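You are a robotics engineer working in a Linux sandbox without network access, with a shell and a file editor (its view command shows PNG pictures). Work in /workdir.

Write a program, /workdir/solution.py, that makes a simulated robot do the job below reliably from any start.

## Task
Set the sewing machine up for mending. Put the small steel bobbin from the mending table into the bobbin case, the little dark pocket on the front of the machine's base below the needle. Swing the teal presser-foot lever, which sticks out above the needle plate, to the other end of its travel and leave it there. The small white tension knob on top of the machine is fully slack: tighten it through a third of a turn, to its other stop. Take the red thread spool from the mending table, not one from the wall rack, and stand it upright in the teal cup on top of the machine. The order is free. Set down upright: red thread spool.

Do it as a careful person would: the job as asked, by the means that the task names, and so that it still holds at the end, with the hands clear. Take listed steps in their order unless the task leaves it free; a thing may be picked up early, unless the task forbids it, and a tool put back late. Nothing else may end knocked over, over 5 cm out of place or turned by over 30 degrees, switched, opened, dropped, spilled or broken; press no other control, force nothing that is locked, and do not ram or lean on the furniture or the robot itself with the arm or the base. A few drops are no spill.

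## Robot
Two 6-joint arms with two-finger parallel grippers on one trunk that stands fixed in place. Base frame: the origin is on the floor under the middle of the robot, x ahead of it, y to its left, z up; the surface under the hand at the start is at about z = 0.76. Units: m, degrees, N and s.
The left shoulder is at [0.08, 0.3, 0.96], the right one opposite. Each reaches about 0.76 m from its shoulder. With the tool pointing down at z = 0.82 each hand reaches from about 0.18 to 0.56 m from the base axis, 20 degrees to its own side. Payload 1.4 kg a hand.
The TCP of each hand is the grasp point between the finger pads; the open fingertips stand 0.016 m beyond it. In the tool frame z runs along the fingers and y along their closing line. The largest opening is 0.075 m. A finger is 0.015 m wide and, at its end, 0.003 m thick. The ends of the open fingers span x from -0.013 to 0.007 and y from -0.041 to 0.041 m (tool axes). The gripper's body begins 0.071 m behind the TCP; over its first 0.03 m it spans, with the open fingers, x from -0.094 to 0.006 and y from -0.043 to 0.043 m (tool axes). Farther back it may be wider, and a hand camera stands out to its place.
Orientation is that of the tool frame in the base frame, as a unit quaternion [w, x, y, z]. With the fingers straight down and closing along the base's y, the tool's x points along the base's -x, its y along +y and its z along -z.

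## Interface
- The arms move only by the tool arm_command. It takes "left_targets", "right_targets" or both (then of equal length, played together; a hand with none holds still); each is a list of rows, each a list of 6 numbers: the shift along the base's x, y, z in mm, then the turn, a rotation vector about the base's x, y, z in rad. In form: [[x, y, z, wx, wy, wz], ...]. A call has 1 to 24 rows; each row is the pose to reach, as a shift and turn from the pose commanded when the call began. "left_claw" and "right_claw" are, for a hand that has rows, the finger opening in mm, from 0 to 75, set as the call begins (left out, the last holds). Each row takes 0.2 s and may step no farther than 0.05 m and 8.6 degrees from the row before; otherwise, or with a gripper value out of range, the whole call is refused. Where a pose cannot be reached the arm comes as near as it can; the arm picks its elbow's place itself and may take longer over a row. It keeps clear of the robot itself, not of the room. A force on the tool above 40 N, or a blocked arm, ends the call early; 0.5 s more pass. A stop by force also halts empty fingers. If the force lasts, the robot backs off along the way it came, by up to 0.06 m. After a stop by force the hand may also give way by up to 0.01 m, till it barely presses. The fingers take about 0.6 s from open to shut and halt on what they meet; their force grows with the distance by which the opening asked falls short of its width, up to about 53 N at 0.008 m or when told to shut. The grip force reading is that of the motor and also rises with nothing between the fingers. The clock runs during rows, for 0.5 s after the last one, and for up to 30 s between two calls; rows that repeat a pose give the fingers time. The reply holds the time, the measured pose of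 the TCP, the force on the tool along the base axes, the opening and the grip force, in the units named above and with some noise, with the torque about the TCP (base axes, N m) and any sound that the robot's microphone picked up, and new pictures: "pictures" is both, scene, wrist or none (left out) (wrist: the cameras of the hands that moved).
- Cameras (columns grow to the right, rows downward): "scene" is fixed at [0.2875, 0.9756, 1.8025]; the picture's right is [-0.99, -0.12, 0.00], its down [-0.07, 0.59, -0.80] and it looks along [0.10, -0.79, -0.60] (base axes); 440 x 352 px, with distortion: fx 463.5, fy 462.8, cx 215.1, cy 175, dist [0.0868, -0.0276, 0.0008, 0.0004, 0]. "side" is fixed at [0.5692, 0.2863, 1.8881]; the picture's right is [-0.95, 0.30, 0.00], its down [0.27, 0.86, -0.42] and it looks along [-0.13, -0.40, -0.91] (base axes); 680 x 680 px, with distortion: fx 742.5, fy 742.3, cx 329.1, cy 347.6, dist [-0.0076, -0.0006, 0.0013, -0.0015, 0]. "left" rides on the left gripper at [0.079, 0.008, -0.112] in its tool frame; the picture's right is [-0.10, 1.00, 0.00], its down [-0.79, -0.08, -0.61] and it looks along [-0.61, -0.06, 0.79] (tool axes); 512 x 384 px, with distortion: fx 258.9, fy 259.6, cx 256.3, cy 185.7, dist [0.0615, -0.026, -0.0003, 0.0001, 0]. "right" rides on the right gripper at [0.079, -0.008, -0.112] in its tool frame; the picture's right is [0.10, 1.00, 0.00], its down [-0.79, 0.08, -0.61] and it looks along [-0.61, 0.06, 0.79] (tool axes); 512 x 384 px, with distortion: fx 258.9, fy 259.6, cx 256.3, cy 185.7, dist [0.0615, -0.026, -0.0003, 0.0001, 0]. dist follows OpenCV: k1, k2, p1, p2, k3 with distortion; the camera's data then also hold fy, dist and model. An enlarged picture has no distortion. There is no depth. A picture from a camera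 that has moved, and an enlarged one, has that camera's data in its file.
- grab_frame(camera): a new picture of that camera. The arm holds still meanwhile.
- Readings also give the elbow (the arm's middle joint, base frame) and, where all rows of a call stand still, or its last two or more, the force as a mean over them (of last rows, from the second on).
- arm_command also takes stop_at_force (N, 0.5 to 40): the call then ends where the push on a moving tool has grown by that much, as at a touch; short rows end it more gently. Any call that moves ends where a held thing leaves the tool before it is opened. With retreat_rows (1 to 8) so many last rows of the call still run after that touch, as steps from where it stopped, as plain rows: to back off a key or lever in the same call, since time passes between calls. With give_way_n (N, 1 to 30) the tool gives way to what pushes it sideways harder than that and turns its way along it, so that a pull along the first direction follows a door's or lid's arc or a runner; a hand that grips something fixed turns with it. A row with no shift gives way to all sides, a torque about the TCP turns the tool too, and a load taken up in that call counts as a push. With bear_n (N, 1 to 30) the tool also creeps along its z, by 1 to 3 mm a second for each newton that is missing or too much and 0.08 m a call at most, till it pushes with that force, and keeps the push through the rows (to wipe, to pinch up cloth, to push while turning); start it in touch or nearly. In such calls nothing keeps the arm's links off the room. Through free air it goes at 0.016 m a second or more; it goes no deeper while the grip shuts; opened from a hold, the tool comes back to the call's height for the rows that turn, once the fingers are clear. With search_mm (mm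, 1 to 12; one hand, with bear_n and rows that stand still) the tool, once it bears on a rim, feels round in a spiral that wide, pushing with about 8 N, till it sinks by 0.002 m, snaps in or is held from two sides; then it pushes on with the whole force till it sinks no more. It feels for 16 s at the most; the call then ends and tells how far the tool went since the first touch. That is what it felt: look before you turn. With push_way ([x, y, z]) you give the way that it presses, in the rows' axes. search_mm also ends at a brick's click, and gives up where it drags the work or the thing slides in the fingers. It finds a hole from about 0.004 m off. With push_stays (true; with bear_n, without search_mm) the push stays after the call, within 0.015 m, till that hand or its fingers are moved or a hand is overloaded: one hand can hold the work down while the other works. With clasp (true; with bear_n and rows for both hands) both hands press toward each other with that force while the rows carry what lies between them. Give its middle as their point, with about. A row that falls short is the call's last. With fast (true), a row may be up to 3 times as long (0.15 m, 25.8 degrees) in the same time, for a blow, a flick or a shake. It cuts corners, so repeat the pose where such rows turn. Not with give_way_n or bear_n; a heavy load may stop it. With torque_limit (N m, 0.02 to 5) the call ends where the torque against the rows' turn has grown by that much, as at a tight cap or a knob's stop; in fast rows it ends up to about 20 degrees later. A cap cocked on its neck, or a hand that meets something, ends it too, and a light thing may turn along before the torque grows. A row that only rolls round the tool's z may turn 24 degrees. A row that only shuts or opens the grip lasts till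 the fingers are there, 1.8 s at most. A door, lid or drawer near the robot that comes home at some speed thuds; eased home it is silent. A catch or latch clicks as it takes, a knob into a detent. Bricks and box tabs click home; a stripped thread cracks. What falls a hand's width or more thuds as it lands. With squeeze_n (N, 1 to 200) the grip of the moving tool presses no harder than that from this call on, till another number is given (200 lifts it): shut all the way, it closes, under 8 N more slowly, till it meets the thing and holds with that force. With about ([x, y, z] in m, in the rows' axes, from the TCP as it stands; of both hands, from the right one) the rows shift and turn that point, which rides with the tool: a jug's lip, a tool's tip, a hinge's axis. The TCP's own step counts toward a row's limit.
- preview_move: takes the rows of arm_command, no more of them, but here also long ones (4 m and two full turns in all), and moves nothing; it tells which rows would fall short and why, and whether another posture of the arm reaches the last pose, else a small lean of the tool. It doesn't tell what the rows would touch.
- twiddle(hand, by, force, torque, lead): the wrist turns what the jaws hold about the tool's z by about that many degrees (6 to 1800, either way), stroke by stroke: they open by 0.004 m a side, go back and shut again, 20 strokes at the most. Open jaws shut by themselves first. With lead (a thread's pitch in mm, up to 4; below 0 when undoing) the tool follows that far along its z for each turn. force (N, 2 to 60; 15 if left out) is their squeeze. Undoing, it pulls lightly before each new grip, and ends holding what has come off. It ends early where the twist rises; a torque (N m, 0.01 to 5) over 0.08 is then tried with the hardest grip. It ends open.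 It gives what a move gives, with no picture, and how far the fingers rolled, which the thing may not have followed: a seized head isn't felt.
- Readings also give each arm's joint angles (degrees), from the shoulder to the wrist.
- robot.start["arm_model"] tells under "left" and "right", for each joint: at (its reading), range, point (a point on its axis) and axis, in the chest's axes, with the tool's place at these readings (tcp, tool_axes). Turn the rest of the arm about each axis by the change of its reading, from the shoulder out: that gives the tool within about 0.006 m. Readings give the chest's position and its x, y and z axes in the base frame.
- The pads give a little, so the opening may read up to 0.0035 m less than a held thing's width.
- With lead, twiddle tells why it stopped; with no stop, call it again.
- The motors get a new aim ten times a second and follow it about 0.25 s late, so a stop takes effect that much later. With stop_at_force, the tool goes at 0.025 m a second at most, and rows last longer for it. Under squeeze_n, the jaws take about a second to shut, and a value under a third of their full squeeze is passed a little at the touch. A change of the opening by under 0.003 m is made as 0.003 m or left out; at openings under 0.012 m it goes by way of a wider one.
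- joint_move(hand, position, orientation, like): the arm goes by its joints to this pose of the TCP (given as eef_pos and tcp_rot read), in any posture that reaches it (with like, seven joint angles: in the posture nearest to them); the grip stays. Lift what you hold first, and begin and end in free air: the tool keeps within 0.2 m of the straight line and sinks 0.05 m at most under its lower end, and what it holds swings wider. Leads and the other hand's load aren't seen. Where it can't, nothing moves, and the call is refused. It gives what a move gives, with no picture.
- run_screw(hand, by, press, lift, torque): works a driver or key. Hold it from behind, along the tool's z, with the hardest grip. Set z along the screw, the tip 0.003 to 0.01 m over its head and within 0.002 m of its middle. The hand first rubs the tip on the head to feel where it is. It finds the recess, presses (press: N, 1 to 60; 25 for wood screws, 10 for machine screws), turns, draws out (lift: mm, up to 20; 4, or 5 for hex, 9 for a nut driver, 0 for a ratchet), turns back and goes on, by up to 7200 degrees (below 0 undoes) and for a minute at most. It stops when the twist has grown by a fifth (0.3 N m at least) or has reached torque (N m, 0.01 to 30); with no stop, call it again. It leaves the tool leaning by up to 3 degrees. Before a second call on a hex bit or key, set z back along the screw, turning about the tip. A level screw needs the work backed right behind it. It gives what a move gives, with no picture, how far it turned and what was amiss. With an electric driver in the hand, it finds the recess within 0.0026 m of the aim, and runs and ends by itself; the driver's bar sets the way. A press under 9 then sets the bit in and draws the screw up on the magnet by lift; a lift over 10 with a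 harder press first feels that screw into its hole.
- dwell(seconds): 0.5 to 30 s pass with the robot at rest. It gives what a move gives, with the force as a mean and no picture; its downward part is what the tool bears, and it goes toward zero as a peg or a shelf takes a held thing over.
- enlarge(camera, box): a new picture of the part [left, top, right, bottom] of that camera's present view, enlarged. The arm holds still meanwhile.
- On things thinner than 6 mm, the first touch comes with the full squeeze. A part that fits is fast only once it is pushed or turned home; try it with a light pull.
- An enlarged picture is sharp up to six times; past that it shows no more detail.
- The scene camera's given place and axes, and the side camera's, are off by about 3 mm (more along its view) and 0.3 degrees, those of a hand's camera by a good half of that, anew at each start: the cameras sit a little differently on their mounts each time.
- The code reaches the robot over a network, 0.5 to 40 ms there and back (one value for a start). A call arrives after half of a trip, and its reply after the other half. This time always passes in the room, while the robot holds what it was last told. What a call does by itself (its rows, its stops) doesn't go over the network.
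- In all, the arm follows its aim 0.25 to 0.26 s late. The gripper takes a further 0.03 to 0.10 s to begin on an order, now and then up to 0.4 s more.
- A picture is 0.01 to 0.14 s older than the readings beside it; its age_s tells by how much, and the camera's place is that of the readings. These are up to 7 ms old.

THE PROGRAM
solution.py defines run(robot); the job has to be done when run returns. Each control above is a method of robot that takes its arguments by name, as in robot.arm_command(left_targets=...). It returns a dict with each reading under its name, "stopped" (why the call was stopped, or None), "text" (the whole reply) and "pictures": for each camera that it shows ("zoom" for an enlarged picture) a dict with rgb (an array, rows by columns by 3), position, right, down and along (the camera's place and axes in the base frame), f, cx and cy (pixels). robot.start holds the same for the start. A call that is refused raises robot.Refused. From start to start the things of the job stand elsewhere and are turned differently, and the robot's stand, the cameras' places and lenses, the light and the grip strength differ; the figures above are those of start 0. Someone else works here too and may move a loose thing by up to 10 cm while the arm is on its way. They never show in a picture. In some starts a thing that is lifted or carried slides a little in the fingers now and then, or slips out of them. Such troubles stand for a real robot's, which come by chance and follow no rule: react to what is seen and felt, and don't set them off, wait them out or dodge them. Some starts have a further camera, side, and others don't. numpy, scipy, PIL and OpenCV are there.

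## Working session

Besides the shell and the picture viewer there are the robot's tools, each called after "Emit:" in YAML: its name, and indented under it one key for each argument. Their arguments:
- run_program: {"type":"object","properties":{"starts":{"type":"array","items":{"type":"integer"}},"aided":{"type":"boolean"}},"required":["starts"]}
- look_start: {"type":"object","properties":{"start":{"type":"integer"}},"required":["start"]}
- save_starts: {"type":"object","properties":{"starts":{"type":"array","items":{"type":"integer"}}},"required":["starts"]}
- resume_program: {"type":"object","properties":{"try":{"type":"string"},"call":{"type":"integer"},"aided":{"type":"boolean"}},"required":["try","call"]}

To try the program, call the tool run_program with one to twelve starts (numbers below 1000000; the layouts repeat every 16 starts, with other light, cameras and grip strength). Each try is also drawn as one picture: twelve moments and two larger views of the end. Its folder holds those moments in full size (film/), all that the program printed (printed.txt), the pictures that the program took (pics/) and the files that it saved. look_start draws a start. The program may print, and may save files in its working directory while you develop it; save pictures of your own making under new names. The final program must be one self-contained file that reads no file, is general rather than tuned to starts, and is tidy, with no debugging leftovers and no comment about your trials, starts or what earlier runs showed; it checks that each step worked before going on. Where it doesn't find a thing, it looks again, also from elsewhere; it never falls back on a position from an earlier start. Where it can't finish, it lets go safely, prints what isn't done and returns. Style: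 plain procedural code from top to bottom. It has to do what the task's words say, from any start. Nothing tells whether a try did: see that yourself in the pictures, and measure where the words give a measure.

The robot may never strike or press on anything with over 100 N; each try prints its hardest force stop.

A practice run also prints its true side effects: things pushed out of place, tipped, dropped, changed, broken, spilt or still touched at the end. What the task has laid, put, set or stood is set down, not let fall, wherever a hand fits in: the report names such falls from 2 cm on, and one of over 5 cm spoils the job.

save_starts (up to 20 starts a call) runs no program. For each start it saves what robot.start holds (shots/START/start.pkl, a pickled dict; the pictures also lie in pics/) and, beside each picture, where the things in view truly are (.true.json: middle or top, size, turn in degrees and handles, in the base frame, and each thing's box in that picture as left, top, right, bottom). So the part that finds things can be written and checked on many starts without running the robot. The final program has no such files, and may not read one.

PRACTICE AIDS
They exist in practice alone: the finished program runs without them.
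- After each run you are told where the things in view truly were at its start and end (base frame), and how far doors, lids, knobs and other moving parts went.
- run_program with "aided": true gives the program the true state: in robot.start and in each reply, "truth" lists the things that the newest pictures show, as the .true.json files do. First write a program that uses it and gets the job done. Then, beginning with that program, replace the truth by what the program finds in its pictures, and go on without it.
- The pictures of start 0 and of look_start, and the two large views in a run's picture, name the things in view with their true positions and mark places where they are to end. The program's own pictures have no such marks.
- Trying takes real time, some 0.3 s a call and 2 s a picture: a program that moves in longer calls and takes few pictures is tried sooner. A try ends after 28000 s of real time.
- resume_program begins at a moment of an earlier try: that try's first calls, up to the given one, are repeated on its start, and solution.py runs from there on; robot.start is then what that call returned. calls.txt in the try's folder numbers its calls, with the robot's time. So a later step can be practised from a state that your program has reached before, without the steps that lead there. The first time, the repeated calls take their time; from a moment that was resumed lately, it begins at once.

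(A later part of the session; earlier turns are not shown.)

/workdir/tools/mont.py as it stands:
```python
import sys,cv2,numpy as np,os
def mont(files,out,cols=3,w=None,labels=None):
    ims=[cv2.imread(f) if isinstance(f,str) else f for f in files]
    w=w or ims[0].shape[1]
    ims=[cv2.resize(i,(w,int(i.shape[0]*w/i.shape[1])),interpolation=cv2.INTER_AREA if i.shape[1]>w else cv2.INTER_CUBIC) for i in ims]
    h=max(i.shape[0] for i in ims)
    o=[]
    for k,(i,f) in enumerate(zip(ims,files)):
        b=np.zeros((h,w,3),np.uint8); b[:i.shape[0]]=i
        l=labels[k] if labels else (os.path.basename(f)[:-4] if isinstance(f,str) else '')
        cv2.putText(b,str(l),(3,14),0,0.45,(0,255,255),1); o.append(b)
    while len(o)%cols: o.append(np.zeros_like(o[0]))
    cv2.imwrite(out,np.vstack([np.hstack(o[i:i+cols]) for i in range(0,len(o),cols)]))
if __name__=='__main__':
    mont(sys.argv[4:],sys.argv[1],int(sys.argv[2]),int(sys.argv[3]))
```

```bash
cd /workdir && ls -la . src tools runs && cat src/a_geometry.py
```

```text
.:
total 40
drwxr-xr-x  9 agent agent 4096 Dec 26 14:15 .
drwxr-xr-x 22 root  root  4096 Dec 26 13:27 ..
drwxr-xr-x  2 agent agent 4096 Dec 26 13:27 pics
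drwxr-xr-x 10 agent agent 4096 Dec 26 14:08 runs
drwxr-xr-x 38 agent agent 4096 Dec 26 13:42 shots
-rw-r--r--  1 agent agent 2625 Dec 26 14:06 solution.py
drwxr-xr-x  2 agent agent 4096 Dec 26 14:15 src
drwxr-xr-x  3 agent agent 4096 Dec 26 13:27 start0
drwxr-xr-x  2 agent agent 4096 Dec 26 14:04 tmp
drwxr-xr-x  2 agent agent 4096 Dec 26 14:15 tools

runs:
total 40
drwxr-xr-x 10 agent agent 4096 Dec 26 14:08 .
drwxr-xr-x  9 agent agent 4096 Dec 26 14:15 ..
drwxr-xr-x  4 agent agent 4096 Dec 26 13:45 003_start10
drwxr-xr-x  4 agent agent 4096 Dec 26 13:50 004_start10
drwxr-xr-x  4 agent agent 4096 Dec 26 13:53 005_start14
drwxr-xr-x  4 agent agent 4096 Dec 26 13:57 006_start1000
drwxr-xr-x  4 agent agent 4096 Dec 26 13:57 006_start12
drwxr-xr-x  4 agent agent 4096 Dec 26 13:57 006_start21
drwxr-xr-x  4 agent agent 4096 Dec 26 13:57 006_start4
drwxr-xr-x  4 agent agent 4096 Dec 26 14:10 007_start4

src:
total 28
drwxr-xr-x 2 agent agent  4096 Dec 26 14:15 .
drwxr-xr-x 9 agent agent  4096 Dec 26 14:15 ..
-rw-r--r-- 1 agent agent  5357 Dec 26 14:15 a_geometry.py
-rw-r--r-- 1 agent agent 10517 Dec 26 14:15 b_vision.py

tools:
total 80
drwxr-xr-x 2 agent agent 4096 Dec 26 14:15 .
drwxr-xr-x 9 agent agent 4096 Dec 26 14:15 ..
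-rw-r--r-- 1 agent agent 3172 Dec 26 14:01 ba.py
-rw-r--r-- 1 agent agent 1983 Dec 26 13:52 base.py
-rw-r--r-- 1 agent agent 1721 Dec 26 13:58 data.py
-rw-r--r-- 1 agent agent  933 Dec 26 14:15 dev.py
-rw-r--r-- 1 agent agent 1239 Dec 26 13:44 kin.py
-rw-r--r-- 1 agent agent 9811 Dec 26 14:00 model.py
-rw-r--r-- 1 agent agent  848 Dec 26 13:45 mont.py
-rw-r--r-- 1 agent agent 1411 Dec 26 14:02 par.json
-rw-r--r-- 1 agent agent  537 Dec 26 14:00 t1.py
-rw-r--r-- 1 agent agent 1587 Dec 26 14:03 t2.py
-rw-r--r-- 1 agent agent 3308 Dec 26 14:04 t3.py
-rw-r--r-- 1 agent agent 4405 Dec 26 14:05 t3b.py
-rw-r--r-- 1 agent agent  843 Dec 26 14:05 t4.py
-rw-r--r-- 1 agent agent  860 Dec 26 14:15 t5.py
-rw-r--r-- 1 agent agent  306 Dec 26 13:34 truth.py
"""Set the sewing machine up for mending.

All places are given in the machine's frame, in metres: the origin is on the table under the
middle of the machine's base, x points from its front to its back, y to its needle end, z up.
The arms' readings are some way off, so each hand camera keeps matching the machine's outline
and from that tells where its hand truly is.
"""
from types import SimpleNamespace as Record

import cv2
import numpy as np
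from scipy.spatial.transform import Rotation


class Trouble(Exception):
    """A step cannot go on as planned."""


# ---------------------------------------------------------------- geometry

UP = np.array([0.0, 0.0, 1.0])
inverse = np.linalg.inv
length = np.linalg.norm


def frame(position=(0, 0, 0), turn=(0, 0, 0)):
    pose = np.eye(4)
    pose[:3, :3] = cv2.Rodrigues(np.array(turn, float))[0]
    pose[:3, 3] = position
    return pose


def apply(pose, points):
    return np.asarray(points) @ pose[:3, :3].T + pose[:3, 3]


def difference(goal, pose):
    """Shift and rotation vector that lead from pose to goal."""
    turn = Rotation.from_matrix(goal[:3, :3] @ pose[:3, :3].T).as_rotvec()
    return np.r_[goal[:3, 3] - pose[:3, 3], turn]


def shifted(pose, shift, turn=(0, 0, 0)):
    result = frame(turn=turn) @ pose
    result[:3, 3] = pose[:3, 3] + shift
    return result


def hand_pose(place, yaw, tilt, point=(0, 0, 0)):
    """Tool pose with level jaws that brings a point of the tool to a place.

    The fingers point down at tilt 0 and level at tilt 90, towards the heading yaw (degrees).
    """
    pose = frame(place, np.radians(yaw) * UP) @ frame(turn=(0, np.radians(180 - tilt), 0))
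    return pose @ frame(-np.array(point))


def rounded(x0, x1, y0, y1, radius=0.0):
    """Corner points of a rounded rectangle."""
    centres = [(x1 - radius, y1 - radius), (x0 + radius, y1 - radius),
               (x0 + radius, y0 + radius), (x1 - radius, y0 + radius)]
    angles = np.linspace(0, np.pi / 2, 7 if radius else 1)
    return np.array([(x + radius * np.cos(a + k * np.pi / 2), y + radius * np.sin(a + k * np.pi / 2))
                     for k, (x, y) in enumerate(centres) for a in angles])


def circle(x, y, radius):
    angles = np.arange(28) * np.pi / 14
    return np.c_[x + radius * np.cos(angles), y + radius * np.sin(angles)]


def solid(axis, *sections):
    """Corner points in metres of a convex body, from (level, section) pairs in millimetres."""
    return np.vstack([np.insert(section, axis, level, axis=1) for level, section in sections]) / 1000


def prism(axis, low, high, section):
    return solid(axis, (low, section), (high, section))


# ---------------------------------------------------------------- the things of the job
# A shape is a convex body and the colour channel in which it stands out from what is around it.

TABLE_HEIGHT = 0.76
KNOB = np.array([0.010, 0.060, 0.290])
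CUP_FLOOR = np.array([0.020, -0.090, 0.292])
CUP_DEPTH = 0.020
CASE_FLOOR = np.array([-0.105, 0.146, 0.032])
CASE_DEPTH = 0.015
LEVER_PIVOT = np.array([0.0, 0.102, 0.188])
LEVER_LENGTH = 0.080
LEVER_TRAVEL = 35.0
POINTER_SLACK, POINTER_TIGHT = 60.0, -60.0

MACHINE = [
    ("teal", solid(0, (-48.1, rounded(-50, 160, 236, 262)))),
    ("teal", solid(2, (290.5, rounded(3.3, 36.7, -106.7, -73.3, 10.5)),
                   (296.5, rounded(-0.8, 40.8, -110.8, -69.2, 14.6)),
                   (311.6, rounded(-0.8, 40.8, -110.8, -69.2, 14.6)))),
    ("teal", prism(0, -60, -70, circle(-125, 140, 19.4))),
    ("teal", solid(1, (-195, circle(10, 240, 39.3)), (-209, circle(10, 240, 39.3)),
                   (-214.8, circle(10, 240, 33.4)))),
    ("red", solid(0, (-92.8, rounded(-158.4, -141.6, 24.4, 47.9)))),
    ("green", prism(0, -46.2, -42.6, rounded(137.5, 158.5, 172.5, 187.5, 2))),
    ("dark", solid(2, (70.5, rounded(-49.7, 40.5, 99.8, 185)))),
    ("plain", solid(2, (1.7, rounded(-90, 90, -195, 195, 24.5)), (62, rounded(-90, 90, -195, 195, 24.5)),
                    (70, rounded(-85.5, 85.5, -190.5, 190.5, 20)))),
    ("seam", np.array([[-0.0904, -0.165, 0.0139], [-0.0904, 0.165, 0.0139]])),
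]
MACHINE_BLOCKS = np.array([[[-86, -188, 4], [86, 188, 68]], [[-55, -180, 60], [65, -70, 205]],
                           [[-45, -175, 205], [60, 165, 281]], [[-37, -175, 205], [55, 160, 289]],
                           [[-38, 118, 160], [55, 168, 205]]]) / 1000
PADDLE = [("teal", prism(2, -3.4, 3.4, rounded(-91.7, -68.6, -9.4, 9.4, 3)))]
SPOOL_HEIGHT, SPOOL_RADIUS = 0.055, 0.015
SPOOL = [("red", prism(2, 3, 52, circle(0, 0, 13.3))),
         ("plain", prism(2, 52, 55, circle(0, 0, 14.8))),
         ("plain", prism(2, 0, 3, circle(0, 0, 14.8)))]
BOBBIN = [("plain", prism(2, 0, 11.5, circle(0, 0, 10.3)))]


def finger_tips(gap):
    """The ends of both fingers in the tool frame."""
    tip = solid(2, (16, rounded(-5, 5, 0, 2.5)), (-8, rounded(-25, 6, 1.5, 6.5)))
    return [("dark", (tip + [0, gap / 2, 0]) * [1, side, 1]) for side in (-1, 1)]


def gripper_bodies(gap):
    """Generous hulls of the fingers and the palm in the tool frame."""
    finger = solid(2, (18, rounded(-7, 7, -1.2, 4)), (-8, rounded(-27, 8, 0, 8)),
                   (-58, rounded(-90, 8, 2, 34)), (-68, rounded(-90, 8, 2, 34)))
    palm = prism(2, -60, -75, rounded(-90, 12, -60, 60))
    return [(finger + [0, gap / 2, 0]) * [1, side, 1] for side in (-1, 1)] + [palm]
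```

```bash
cd /workdir && cat src/b_vision.py && cat tools/dev.py tools/truth.py tools/kin.py tools/base.py
```

```text
# ---------------------------------------------------------------- pictures and outline matching

def project(picture, points):
    """Pixels of points that are given in the camera's frame."""
    return points[..., :2] / np.maximum(points[..., 2:], 1e-3) * picture.focal + picture.centre


def sample(image, pixels):
    pixels = np.atleast_2d(pixels[..., 0]), np.atleast_2d(pixels[..., 1])
    return cv2.remap(image, pixels[0].astype("f4"), pixels[1].astype("f4"), cv2.INTER_LINEAR,
                     borderMode=cv2.BORDER_REPLICATE)


def colour_channels(rgb):
    image = cv2.GaussianBlur(rgb.astype("f4"), (0, 0), 0.8)
    some = image[::4, ::4].reshape(-1, 3)
    neutral = (some.mean(1) > 90) & (np.ptp(some, axis=1) < 0.22 * some.mean(1))
    white = np.median(some[neutral], 0) if neutral.mean() > 0.03 else np.full(3, 160.0)
    red, green, blue = cv2.split(image * (160 / white).astype("f4"))
    light = (red + green + blue) / 3
    return {"teal": np.clip(np.minimum((green + blue) / 2 - red, 2 * (green - red)), 0, None),
            "red": np.clip(red - green - 1.3 * np.abs(green - blue), 0, None),
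            "green": 1.5 * np.clip(green - np.maximum(red, blue), 0, None),
            "plain": -np.abs((green + blue) / 2 - red),
            "dark": -light, "seam": light}


def prepare(raw):
    """An undistorted picture with its camera's data; blind marks pixels that are not to be used."""
    rgb = raw["rgb"]
    height, width = rgb.shape[:2]
    focal, centre = np.array([raw["f"], raw.get("fy", raw["f"])]), np.array([raw["cx"], raw["cy"]])
    blind = np.zeros((height, width), "f4")
    if raw.get("dist") is not None:
        lens = np.array([[focal[0], 0, centre[0]], [0, focal[1], centre[1]], [0, 0, 1]])
        u, v = cv2.initUndistortRectifyMap(lens, np.array(raw["dist"], float), None, lens,
                                           (width, height), cv2.CV_32FC1)
        rgb = cv2.remap(rgb, u, v, cv2.INTER_CUBIC, borderMode=cv2.BORDER_REPLICATE)
        blind[(u < 1) | (v < 1) | (u > width - 2) | (v > height - 2)] = 1
    blind[[0, 1, -2, -1], :] = blind[:, [0, 1, -2, -1]] = 1
    pose = frame(raw["position"])
    pose[:3, :3] = Rotation.from_matrix(np.c_[raw["right"], raw["down"], raw["along"]]).as_matrix()
    return Record(rgb=rgb, focal=focal, centre=centre, pose=pose, blind=blind,
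                  channels=colour_channels(rgb))


def cover(picture, view, bodies, margin=0):
    """The pixels that convex bodies cover; view leads from their frame to the camera's."""
    mask = np.zeros(picture.blind.shape, "u1")
    for body in bodies:
        points = apply(view, body)
        if (points[:, 2] > 0.01).sum() > 2:
            pixels = np.clip(project(picture, points[points[:, 2] > 0.01]), -9000, 9000)
            cv2.fillConvexPoly(mask, cv2.convexHull(pixels.round().astype("i4")), 1)
    return cv2.dilate(mask, np.ones((2 * margin + 1,) * 2, "u1")).astype("f4")


def blinded(picture, mask):
    return Record(**dict(vars(picture), blind=np.maximum(picture.blind, mask)))


def behind_blocks(eye, points, blocks):
    rays = eye - points + 1e-9
    near, far = (blocks[:, None, 0] - points) / rays, (blocks[:, None, 1] - points) / rays
    enter, leave = np.minimum(near, far).max(-1), np.maximum(near, far).min(-1)
    return ((enter < leave) & (leave > 0) & (enter < 1)).any(0)


def outline(picture, view, shapes, blocks=None, spacing=6.0, border=0):
    """Points along the shapes' silhouettes: (channel, points, outward normals in the picture)."""
    eye = inverse(view)[:3, 3]
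    size = np.array(picture.blind.shape[::-1])
    result = []
    for channel, body in shapes:
        towards = np.clip(eye, body.min(0), body.max(0)) - eye
        flat = np.ptp(body, axis=0) == 0
        if length(towards) < 0.005 or (flat.sum() == 1 and abs(towards[flat][0]) < 0.2 * length(towards)):
            continue
        ring = body
        if len(body) > 2:
            across = np.linalg.svd(towards[None])[2][1]
            axes = np.array([across, np.cross(towards / length(towards), across)])
            seen = (body - eye) @ axes.T / ((body - eye) @ towards)[:, None]
            hull = cv2.convexHull((seen * 100).astype("f4"), returnPoints=False)[:, 0]
            ring = body[np.r_[hull, hull[0]]]
        run = np.r_[0, np.cumsum(length(np.diff(ring, axis=0), axis=1))]
        along = np.linspace(0, run[-1], 500)
        points = np.array([np.interp(along, run, column) for column in ring.T]).T
        in_camera = apply(view, points)
        pixels = project(picture, in_camera)
        steps = np.diff(pixels, axis=0)
        usable = (in_camera[1:, 2] > 0.03) & (np.abs(pixels[1:] - size / 2) < size / 2 + border).all(1)
        if blocks is not None:
            usable &= ~behind_blocks(eye, points[1:], blocks)
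        if not border:
            usable &= sample(picture.blind, pixels[1:])[0] == 0
        travelled = np.cumsum(length(steps, axis=1) * usable)
        chosen = np.flatnonzero(np.diff(travelled // np.clip(travelled[-1] / 16, 2.0, spacing))) + 1
        if len(chosen):
            normals = steps[chosen][:, ::-1] * [1, -1] / length(steps[chosen], axis=1)[:, None]
            result.append((channel, (points[chosen] + points[chosen + 1]) / 2, normals))
    return result


def find_edges(picture, channel, pixels, normals, reach):
    """The best edge within reach along each normal, and whether it is a clear one."""
    offsets = np.arange(-reach - 2, reach + 2.01, 0.5)
    lines = pixels[:, None] + offsets[None, :, None] * normals[:, None]
    aside = normals[:, None, ::-1] * [1.5, -1.5]
    profile = sum(sample(picture.channels[channel], lines + k * aside) for k in (-1, 0, 1)) / 3
    if channel == "seam":
        strength, least = np.minimum(profile[:, :-6], profile[:, 6:]) - profile[:, 3:-3], 3
    else:
        strength, least = profile[:, :-6] - profile[:, 6:], 8
    offsets = offsets[3:-3]
    best = np.argmax((strength * (1 - 0.4 * (offsets / reach) ** 2))[:, 1:-1], 1) + 1
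    for _ in range(3):
        before, peak, after = (strength[np.arange(len(best)), best + k] for k in (-1, 0, 1))
        best = np.clip(best + (after > peak) - (before > peak), 1, len(offsets) - 2)
    before, peak, after = (strength[np.arange(len(best)), best + k] for k in (-1, 0, 1))
    fine = np.clip((before - after) / np.minimum(before - 2 * peak + after, -1e-6), -1, 1) / 4
    found = pixels + (offsets[best] + fine)[:, None] * normals
    clear = (peak > least) & (peak >= before) & (peak >= after) & (sample(picture.blind, found)[0] == 0)
    return found, clear


def twists(view_of, values):
    """How the shapes shift and turn in their own frame with each of the values."""
    back = inverse(view_of(values))
    return np.array([difference(back @ view_of(values + 1e-5 * unit), np.eye(4)) / 1e-5
                     for unit in np.eye(len(values))]).T


def search_widely(picture, shapes, blocks, view_of, mean, covariance, tries):
    """Likely values, found by scoring random guesses against ever less blurred edges."""
    view, random = view_of(mean), np.random.default_rng(tries)
    parts = outline(picture, view, [s for s in shapes if s[0] != "seam"], blocks, 10.0, 80)
    root = np.linalg.cholesky(covariance)
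    twist = twists(view_of, mean) @ root
    basis = np.linalg.svd(twist, full_matrices=False)[2]
    guesses = random.standard_normal((tries, len(basis))) * 1.2
    for blur, spread in ((7, 0.25), (4, 0.1), (2, 0.04), (1.2, 0.0)):
        moves = guesses @ basis @ twist.T
        turns = view[:3, :3] @ Rotation.from_rotvec(moves[:, 3:]).as_matrix()
        shifts = apply(view, moves[:, :3])
        score, slopes = -0.3 * (guesses ** 2).sum(1), {}
        for channel, points, normals in parts:
            if channel not in slopes:
                soft = cv2.GaussianBlur(picture.channels[channel], (0, 0), blur)
                slopes[channel] = [cv2.Sobel(soft, -1, *way) * (1 - picture.blind) * blur / 96
                                   for way in ((1, 0), (0, 1))]
            pixels = project(picture, points @ turns.transpose(0, 2, 1) + shifts[:, None])
            fall = -sum(sample(slope, pixels) * n for slope, n in zip(slopes[channel], normals.T))
            score += np.clip(fall, 0, 1).sum(1) * (0.4 if channel in ("dark", "plain") else 1.0)
        best = guesses[np.argsort(-score)[:60]]
        guesses = np.vstack([best, np.repeat(best, 40, 0) + spread * random.standard_normal((2400, len(basis)))])
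    return mean + root @ (best[0] @ basis)


def match(picture, shapes, blocks, view_of, mean, covariance, tries=0, reach=8):
    """Update a belief about some values so that the shapes, seen by view_of(values), fit the picture.

    The result tells how many outline points lie on an edge (hits) and which share of all they are.
    """
    values = search_widely(picture, shapes, blocks, view_of, mean, covariance, tries) if tries else mean
    twist = twists(view_of, values)
    prior = information = inverse(covariance)
    hits = total = 0
    for reach in (reach, 0.6 * reach + 1, 3.0, 3.0):
        view = view_of(values)
        parts = outline(picture, view, shapes, blocks)
        if not parts:
            break
        edges = [find_edges(picture, channel, project(picture, apply(view, points)), normals, reach)
                 for channel, points, normals in parts]
        points, normals = (np.vstack([part[k] for part in parts]) for k in (1, 2))
        found, clear = (np.concatenate([edge[k] for edge in edges]) for k in (0, 1))
        for _ in range(4):
            view = view_of(values)
            seen = apply(view, points)
            miss = ((found - project(picture, seen)) * normals).sum(1)
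            scale = picture.focal[0] / np.maximum(seen[:, 2], 0.02)
            slope = np.c_[normals, -(normals * seen[:, :2]).sum(1) / seen[:, 2]] * scale[:, None]
            slope = slope @ view[:3, :3]
            jacobian = np.c_[slope, np.cross(points, slope)] @ twist
            weight = clear / (1 + (3 * miss / reach) ** 2) ** 2 / (0.8 + (0.0004 * scale) ** 2)
            information = prior + jacobian.T @ (jacobian * weight[:, None])
            values = values + np.linalg.solve(information, jacobian.T @ (weight * miss) - prior @ (values - mean))
        hits, total = (clear & (np.abs(miss) < 1.0 + 0.0002 * scale)).sum(), len(miss)
    return Record(values=values, covariance=inverse(information), hits=hits, share=hits / max(total, 1),
                  surprise=np.sqrt((values - mean) @ prior @ (values - mean)))
import sys,os,pickle,glob,json,numpy as np,cv2
sys.path.insert(0,'/workdir/tools')
from mont import mont
np.set_printoptions(suppress=True,linewidth=200,precision=2)
def source(): return ''.join(open(f).read() for f in sorted(glob.glob('/workdir/src/[a-z]_*.py')))
class NS: pass
def core(text=None):
    m=NS(); exec(compile(text or source(),'core','exec'),m.__dict__); return m
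def overlay(C,pic,view,shapes,blocks=None,k=1):
    im=cv2.resize(pic.rgb[...,::-1],None,fx=k,fy=k,interpolation=cv2.INTER_CUBIC)
    for ch,P,N in C.outline(pic,view,shapes,blocks):
        uv=C.project(pic,C.apply(view,P)); f,ok=C.find_edges(pic,ch,uv,N,3.)
        for u,g,ff in zip(uv,ok,f): cv2.circle(im,tuple(((u+.5)*k-.5).round().astype(int)),1,(0,255,0) if g and np.linalg.norm(ff-u)<1.3 else (0,0,255),-1)
    cs,_=cv2.findContours(cv2.resize(pic.blind.astype('u1'),None,fx=k,fy=k),1,1); cv2.drawContours(im,cs,-1,(255,128,0),1)
    return im
import json,glob,pickle,numpy as np
def truth(s):
    d={}
    for f in sorted(glob.glob(f'/workdir/shots/{s}/pics/*.true.json')):
        for t in json.load(open(f))['things']:
            d.setdefault(t['name'],t)
    return d
def start(s): return pickle.load(open(f'/workdir/shots/{s}/start.pkl','rb'))
import numpy as np
from scipy.spatial.transform import Rotation as Rot
from scipy.optimize import least_squares
def rv(v): return Rot.from_rotvec(v).as_matrix()
def fk(m,q,chest=np.array([0,0,0.96]),allp=False):
    R=np.eye(3); t=np.zeros(3); pts=[]
    for at,p,a,qq in zip(m['at'],m['point'],m['axis'],q):
        p=np.array(p); a=np.array(a)
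        pts.append(R@p+t+chest)
        n=np.linalg.norm(a)
        if n<1e-6: continue
        Rj=rv(a/n*np.radians(qq-at))
        t=t+R@(p-Rj@p); R=R@Rj
    P=R@np.array(m['tcp'])+t+chest
    U,_,Vt=np.linalg.svd(np.array(m['tool_axes']).T); T=U@Vt
    return (P,R@T,pts) if allp else (P,R@T)
IDX=[0,1,3,4,5,6]
def ik(m,P,Rm,q0=None):
    q0=np.array(m['at'] if q0 is None else q0,float)
    lo=np.array(m['range'])[IDX,0]; hi=np.array(m['range'])[IDX,1]
    def f(x):
        q=np.zeros(7); q[IDX]=x
        p,R=fk(m,q)
        return np.r_[(p-P)*1000,Rot.from_matrix(R@Rm.T).as_rotvec()*200]
    r=least_squares(f,np.clip(q0[IDX],lo+1e-3,hi-1e-3),bounds=(lo,hi),max_nfev=60)
    q=np.zeros(7); q[IDX]=r.x
    return q,np.linalg.norm(r.fun)
DOWN=np.diag([-1.,1,-1])
def ori(yaw,tilt,roll=0):
    return rv([0,0,np.radians(yaw)])@rv([0,-np.radians(tilt),0])@DOWN@rv([0,0,np.radians(roll)])
import numpy as np, cv2, pickle
from scipy.spatial.transform import Rotation as Rot
def rv(v): return Rot.from_rotvec(v).as_matrix()
DOWN=np.diag([-1.,1,-1])
def ori(yaw,tilt,roll=0):
    return rv([0,0,np.radians(yaw)])@rv([0,-np.radians(tilt),0])@DOWN@rv([0,0,np.radians(roll)])
def proj(c,P):
    d=np.array(P)-c['position']; z=d@c['along']
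    x=d@c['right']/z; y=d@c['down']/z
    k=c.get('dist',[0]*5); r2=x*x+y*y; s=1+k[0]*r2+k[1]*r2*r2
    return np.array([c['cx']+c['f']*x*s,c['cy']+c.get('fy',c['f'])*y*s]),z
LOG=[]
class S: pass
def pose(h):
    q=S.last[h+'_tcp_rot']; return np.array(S.last[h+'_eef_pos']),Rot.from_quat([q[1],q[2],q[3],q[0]]).as_matrix()
def call(name,tag='',**k):
    r=getattr(S.robot,name)(**k)
    if 'time' in r and 'left_eef_pos' in r: S.last=r
    LOG.append(dict(name=name,tag=tag,args=k,reply=r,state={a:b for a,b in S.last.items() if a!='pictures'}))
    return r
def move(h,P,R,step=0.03,tag='',hold=0,**k):
    p,Q=pose(h); d=np.array(P)-p; w=Rot.from_matrix(R@Q.T).as_rotvec()
    n=int(max(1,np.ceil(np.linalg.norm(d)/step),np.ceil(np.linalg.norm(w)/0.12)))
    n=min(n,24-hold)
    rows=[list(np.r_[d*1000,w]*min(1,(i+1)/n)) for i in range(n+hold)]
    r=call('arm_command',tag,**{h+'_targets':rows},**k)
    p,Q=pose(h)
    if getattr(S,"verbose",1): print(tag,h,'err',((p-P)*1000).round(1),np.degrees(Rot.from_matrix(Q@R.T).as_rotvec()).round(1),'F',r[h+'_force'],'gap',r[h+'_finger_gap'],r['stopped'] or '')
    return r
def begin(robot):
    S.robot=robot; S.last=robot.start; LOG.append(dict(name='start',tag='start',reply=robot.start,state=robot.start))
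    S.T={t['name']:t for t in robot.start.get('truth',[])}
def end(): pickle.dump(LOG,open('log.pkl','wb'))
def zoom(cam,P,rad,tag=''):
    c=S.robot.start['pictures'][cam]
    uv,z=proj(c,P); H,W=c['rgb'].shape[:2]; h=min(rad*c['f']/z,H/2-1)
    u=np.clip(uv[0],h,W-h); v=np.clip(uv[1],h,H-h)
    return call('enlarge',tag,camera=cam,box=[int(u-h),int(v-h),int(u+h),int(v+h)])
```

```bash
cd /workdir && cat tools/t3.py tools/t5.py tools/data.py; cat solution.py | tail -60
```

```text
import sys; sys.path.insert(0,'tools')
from ba import *; from kin import fk,IDX
np.set_printoptions(suppress=True,linewidth=200)
def grav(m,q):
    p,R,pts=fk(m,q,allp=True); pts=[pts[i] for i in IDX]; ax=[]
    for j in IDX:
        dq=q.copy(); dq[j]+=0.01; ax.append(Rot.from_matrix(fk(m,dq)[1]@R.T).as_rotvec()/np.radians(0.01))
    ms=[(1,(pts[1]+pts[2])/2,1.4),(2,(pts[2]+pts[3])/2,1.0),(3,pts[4],0.45),(4,pts[5],0.35),(5,p+R@[-.04,0,-.085],0.6)]
    return np.array([sum(ax[j]@np.cross(c-pts[j],[0,0,-9.81*w]) for k,c,w in ms if k>=j) for j in range(6)])
def campose(c0,m,q,dq,mount):
    h=c0['cam']; p0,R0=fk(m,q); qq=q.copy(); qq[IDX]+=dq; p1,R1=fk(m,qq); Rr=R1@R0.T
    st=c0['state']; p=np.array(st[h+'_eef_pos']); pn=p+p1-p0
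    pos=pn+Rr@(c0['position']-p)+R1@mount[:3]; w=Rot.from_matrix(R1@Rot.from_rotvec(mount[3:]).as_matrix()@R1.T@Rr).as_rotvec()
    return np.r_[pos-c0['position'],w]
G=groups(['006_start21','006_start1000','006_start4','006_start12']); PP=parts(PAR)
X={k:(x,n) for k,x,n in pickle.load(open('tmp/poses.pkl','rb'))}
def meas(g,x,rng,cov):
    x0=x.copy(); Pi=np.linalg.inv(cov)
    for rg in rng:
        H=np.zeros((6,6)); b=np.zeros(6)
        for c in g['ims']:
            c=moved(c,x)
            for o in outline(c,PP):
                if o['name'] in('pocket',): continue
                f,ok=search(c,o,rg)
                if ok.any():
                    J=jac(c,o['P'][ok]+c['O'],o['n'][ok]); r=((f-o['uv'])*o['n']).sum(1)[ok]; w=1/(1+(r/(rg/3))**2)**2
                    H+=J.T@(J*w[:,None]); b+=J.T@(w*r)
        d=np.linalg.solve(H+Pi,b-Pi@(x-x0)); xm=x+np.linalg.solve(H+Pi*1e-3,b); x=x+d
    return xm,H
from scipy.optimize import least_squares
for run in ['006_start21','006_start1000','006_start4','006_start12']:
  L=load(run)[2]
  for h in('right','left'):
    m=L[0]['reply']['arm_model'][h]; gs=[g for g in G if g['key'].startswith(run+h[0]) and not g['fixed'] and g['ims'][0]['run']==run]
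    for g in gs:
        g['q']=np.array(g['ims'][0]['state'][h+'_joint angles']); g['tau']=grav(m,g['q']); g['xm'],g['H']=meas(g,X[g['key']][0],(3,3),g['cov'])
    pred=lambda g,t,e=0:campose(g['ims'][0],m,g['q'],t[:6]+t[6:12]*g['tau']+e,t[12:18])
    sig=np.r_[[3]*6,.01,.3,.3,.5,.5,.5,[.0015]*3,[.003]*3]
    use=[g for g in gs if g['key'][-2:] in('r0','r1','r6','l0','l1','l4','l5')]
    for rnd in range(2):
        for g in use: w,U=np.linalg.eigh(g['H']); g['S']=(U*np.sqrt(np.maximum(w,0))).T
        n=len(use)
        r=least_squares(lambda t:np.concatenate([t[:18]/sig,t[18:]/0.15]+[g['S']@(pred(g,t,t[18+6*i:24+6*i])-g['xm']) for i,g in enumerate(use)]),np.zeros(18+6*n),x_scale=np.r_[sig,[.15]*6*n])
        t=r.x
        if rnd==0:
            for g in gs:
                g['xp']=pred(g,t); g['xm'],g['H']=meas(g,g['xp'],(12,8,5,3,3),hand_cov(g['ims'][0],.002,.008))
            use=gs
    print(run,h,'off',t[:6].round(1),'k',t[7:12].round(2),'mount',(t[12:15]*1000).round(1),np.degrees(t[15:18]).round(2))
    E=t[18:].reshape(-1,6); print('    rms e',np.sqrt((E**2).mean(0)).round(2),'| cam pos corr',[round(float(np.linalg.norm(pred(g,t,e)[:3]-pred(g,t)[:3])*1000),1) for g,e in zip(use,E)], 'first-round err',[round(float(np.linalg.norm(pred(g,t,e)[:3]-g['xp'][:3])*1000),1) for g,e in zip(use,E)])
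print([g['tau'].round(1) for g in gs])
from dev import *; from truth import *; import time
C=core(); ims=[]; t0=time.time(); E=[]
for s in sorted(map(int,os.listdir('shots'))):
    st=start(s); O=np.array(truth(s)['sewing machine bobbin case']['top'])-[-0.105,0.146,0.032]; row=[]
    for n in('scene','side'):
        p=C.prepare(st['pictures'][n]); vo=lambda v:C.inverse(p.pose)@C.frame(v[:3],v[3]*C.UP)
        mean=np.array([0.64,-0.03,0.76,0]); cov=np.diag([.06,.1,.004,.12])**2
        r=C.match(p,C.MACHINE,C.MACHINE_BLOCKS,vo,mean,cov,tries=20000,reach=5)
        e=(r.values[:3]-O)*1000; E.append(np.r_[e,np.degrees(r.values[3]),r.hits,r.share])
        if abs(e).max()>12 or r.share<0.4: print(s,n,E[-1]); ims.append(overlay(C,p,vo(r.values),C.MACHINE,C.MACHINE_BLOCKS))
E=np.array(E); print(np.percentile(E,[0,10,50,90,100],axis=0),time.time()-t0)
if ims: mont(ims[:8],'tmp/m.png',4,440)
import pickle,numpy as np,cv2,glob
from scipy.spatial.transform import Rotation as Rot
def load(run):
    L=pickle.load(open(glob.glob(f'/workdir/runs/{run}*/log.pkl')[0],'rb'))
    T={t['name']:t for t in L[0]['reply'].get('truth',[])}
    O=np.array(T['sewing machine tension dial']['pivot'])-[0.01,0.06,0.29] if T else None
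    V=[]
    for e in L:
        for n,c in e['reply'].get('pictures',{}).items():
            cam=e['args']['camera'] if n=='zoom' else n
            V.append(dict(c,cam=cam,zoom=n=='zoom',tag=e['tag'],state=e['state'],O=O,run=run))
    return V,T,L
def projn(c,P):
    d=np.asarray(P)-c['position']; z=d@c['along']
    x=d@c['right']/z; y=d@c['down']/z
    k=c.get('dist',[0]*5); r2=x*x+y*y; s=1+k[0]*r2+k[1]*r2*r2
    xd=x*s+2*k[2]*x*y+k[3]*(r2+2*x*x); yd=y*s+k[2]*(r2+2*y*y)+2*k[3]*x*y
    return np.stack([c['cx']+c['f']*xd,c['cy']+c.get('fy',c['f'])*yd],-1),z
def ortho(c,axis,val,a,b,res=0.0005,grid=0.02):
    A=np.arange(a[1],a[0],-res); B=np.arange(b[1],b[0],-res); AA,BB=np.meshgrid(A,B); V=np.full_like(AA,val)
    P=np.stack([V,AA,BB],-1) if axis=='x' else np.stack([BB,AA,V],-1)
    uv,z=projn(c,P+c['O'])
    im=cv2.remap(c['rgb'],uv[...,0].astype('f4'),uv[...,1].astype('f4'),cv2.INTER_CUBIC)[...,::-1].copy()
    for g in np.arange(np.ceil(a[0]/grid)*grid,a[1],grid):
        u=int(round((a[1]-g)/res)); cv2.putText(im,'%d'%round(g*1000),(u-10,12),0,0.35,(0,255,255),1)
        for h in np.arange(np.ceil(b[0]/grid)*grid,b[1],grid):
            v=int(round((b[1]-h)/res)); cv2.circle(im,(u,v),1,(0,0,255),-1)
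    for h in np.arange(np.ceil(b[0]/grid)*grid,b[1],grid):
        cv2.putText(im,'%d'%round(h*1000),(0,int(round((b[1]-h)/res))+4),0,0.35,(0,255,255),1)
    return im
import numpy as np, cv2, pickle
from scipy.spatial.transform import Rotation as Rot
def rv(v): return Rot.from_rotvec(v).as_matrix()
DOWN=np.diag([-1.,1,-1])
def ori(yaw,tilt,roll=0):
    return rv([0,0,np.radians(yaw)])@rv([0,-np.radians(tilt),0])@DOWN@rv([0,0,np.radians(roll)])
def proj(c,P):
    d=np.array(P)-c['position']; z=d@c['along']
    x=d@c['right']/z; y=d@c['down']/z
    k=c.get('dist',[0]*5); r2=x*x+y*y; s=1+k[0]*r2+k[1]*r2*r2
    return np.array([c['cx']+c['f']*x*s,c['cy']+c.get('fy',c['f'])*y*s]),z
LOG=[]
class S: pass
def pose(h):
    q=S.last[h+'_tcp_rot']; return np.array(S.last[h+'_eef_pos']),Rot.from_quat([q[1],q[2],q[3],q[0]]).as_matrix()
def call(name,tag='',**k):
    r=getattr(S.robot,name)(**k)
    if 'time' in r and 'left_eef_pos' in r: S.last=r
    LOG.append(dict(name=name,tag=tag,args=k,reply=r,state={a:b for a,b in S.last.items() if a!='pictures'}))
    return r
def move(h,P,R,step=0.03,tag='',hold=0,**k):
    p,Q=pose(h); d=np.array(P)-p; w=Rot.from_matrix(R@Q.T).as_rotvec()
    n=int(max(1,np.ceil(np.linalg.norm(d)/step),np.ceil(np.linalg.norm(w)/0.12)))
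    n=min(n,24-hold)
    rows=[list(np.r_[d*1000,w]*min(1,(i+1)/n)) for i in range(n+hold)]
    r=call('arm_command',tag,**{h+'_targets':rows},**k)
    p,Q=pose(h)
    if getattr(S,"verbose",1): print(tag,h,'err',((p-P)*1000).round(1),np.degrees(Rot.from_matrix(Q@R.T).as_rotvec()).round(1),'F',r[h+'_force'],'gap',r[h+'_finger_gap'],r['stopped'] or '')
    return r
def begin(robot):
    S.robot=robot; S.last=robot.start; LOG.append(dict(name='start',tag='start',reply=robot.start,state=robot.start))
    S.T={t['name']:t for t in robot.start.get('truth',[])}
def end(): pickle.dump(LOG,open('log.pkl','wb'))
def zoom(cam,P,rad,tag=''):
    c=S.robot.start['pictures'][cam]
    uv,z=proj(c,P); H,W=c['rgb'].shape[:2]; h=min(rad*c['f']/z,H/2-1)
    u=np.clip(uv[0],h,W-h); v=np.clip(uv[1],h,H-h)
    return call('enlarge',tag,camera=cam,box=[int(u-h),int(v-h),int(u+h),int(v+h)])
def run(robot):
    begin(robot); S.verbose=0
    h='right'
    move(h,[0.45,-0.2,1.05],ori(10,45))
    move(h,[0.66,-0.19,1.18],ori(10,72))
    def step(d,n=1,hold=0): call('arm_command',right_targets=[[*(np.array(d)*min(1,(i+1)/n)),0,0,0] for i in range(n+hold)])
    for ax in (2,1,0):
        for sgn in (-1,1):
            for k in range(7):
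                d=np.zeros(3); d[ax]=3*sgn; step(d)
            step([0,0,0],1,5)
    move(h,[0.45,-0.1,0.90],ori(20,55))
    for ax in (2,1,0):
        for sgn in (-1,1):
            for k in range(7):
                d=np.zeros(3); d[ax]=3*sgn; step(d)
            step([0,0,0],1,5)
    end()
```

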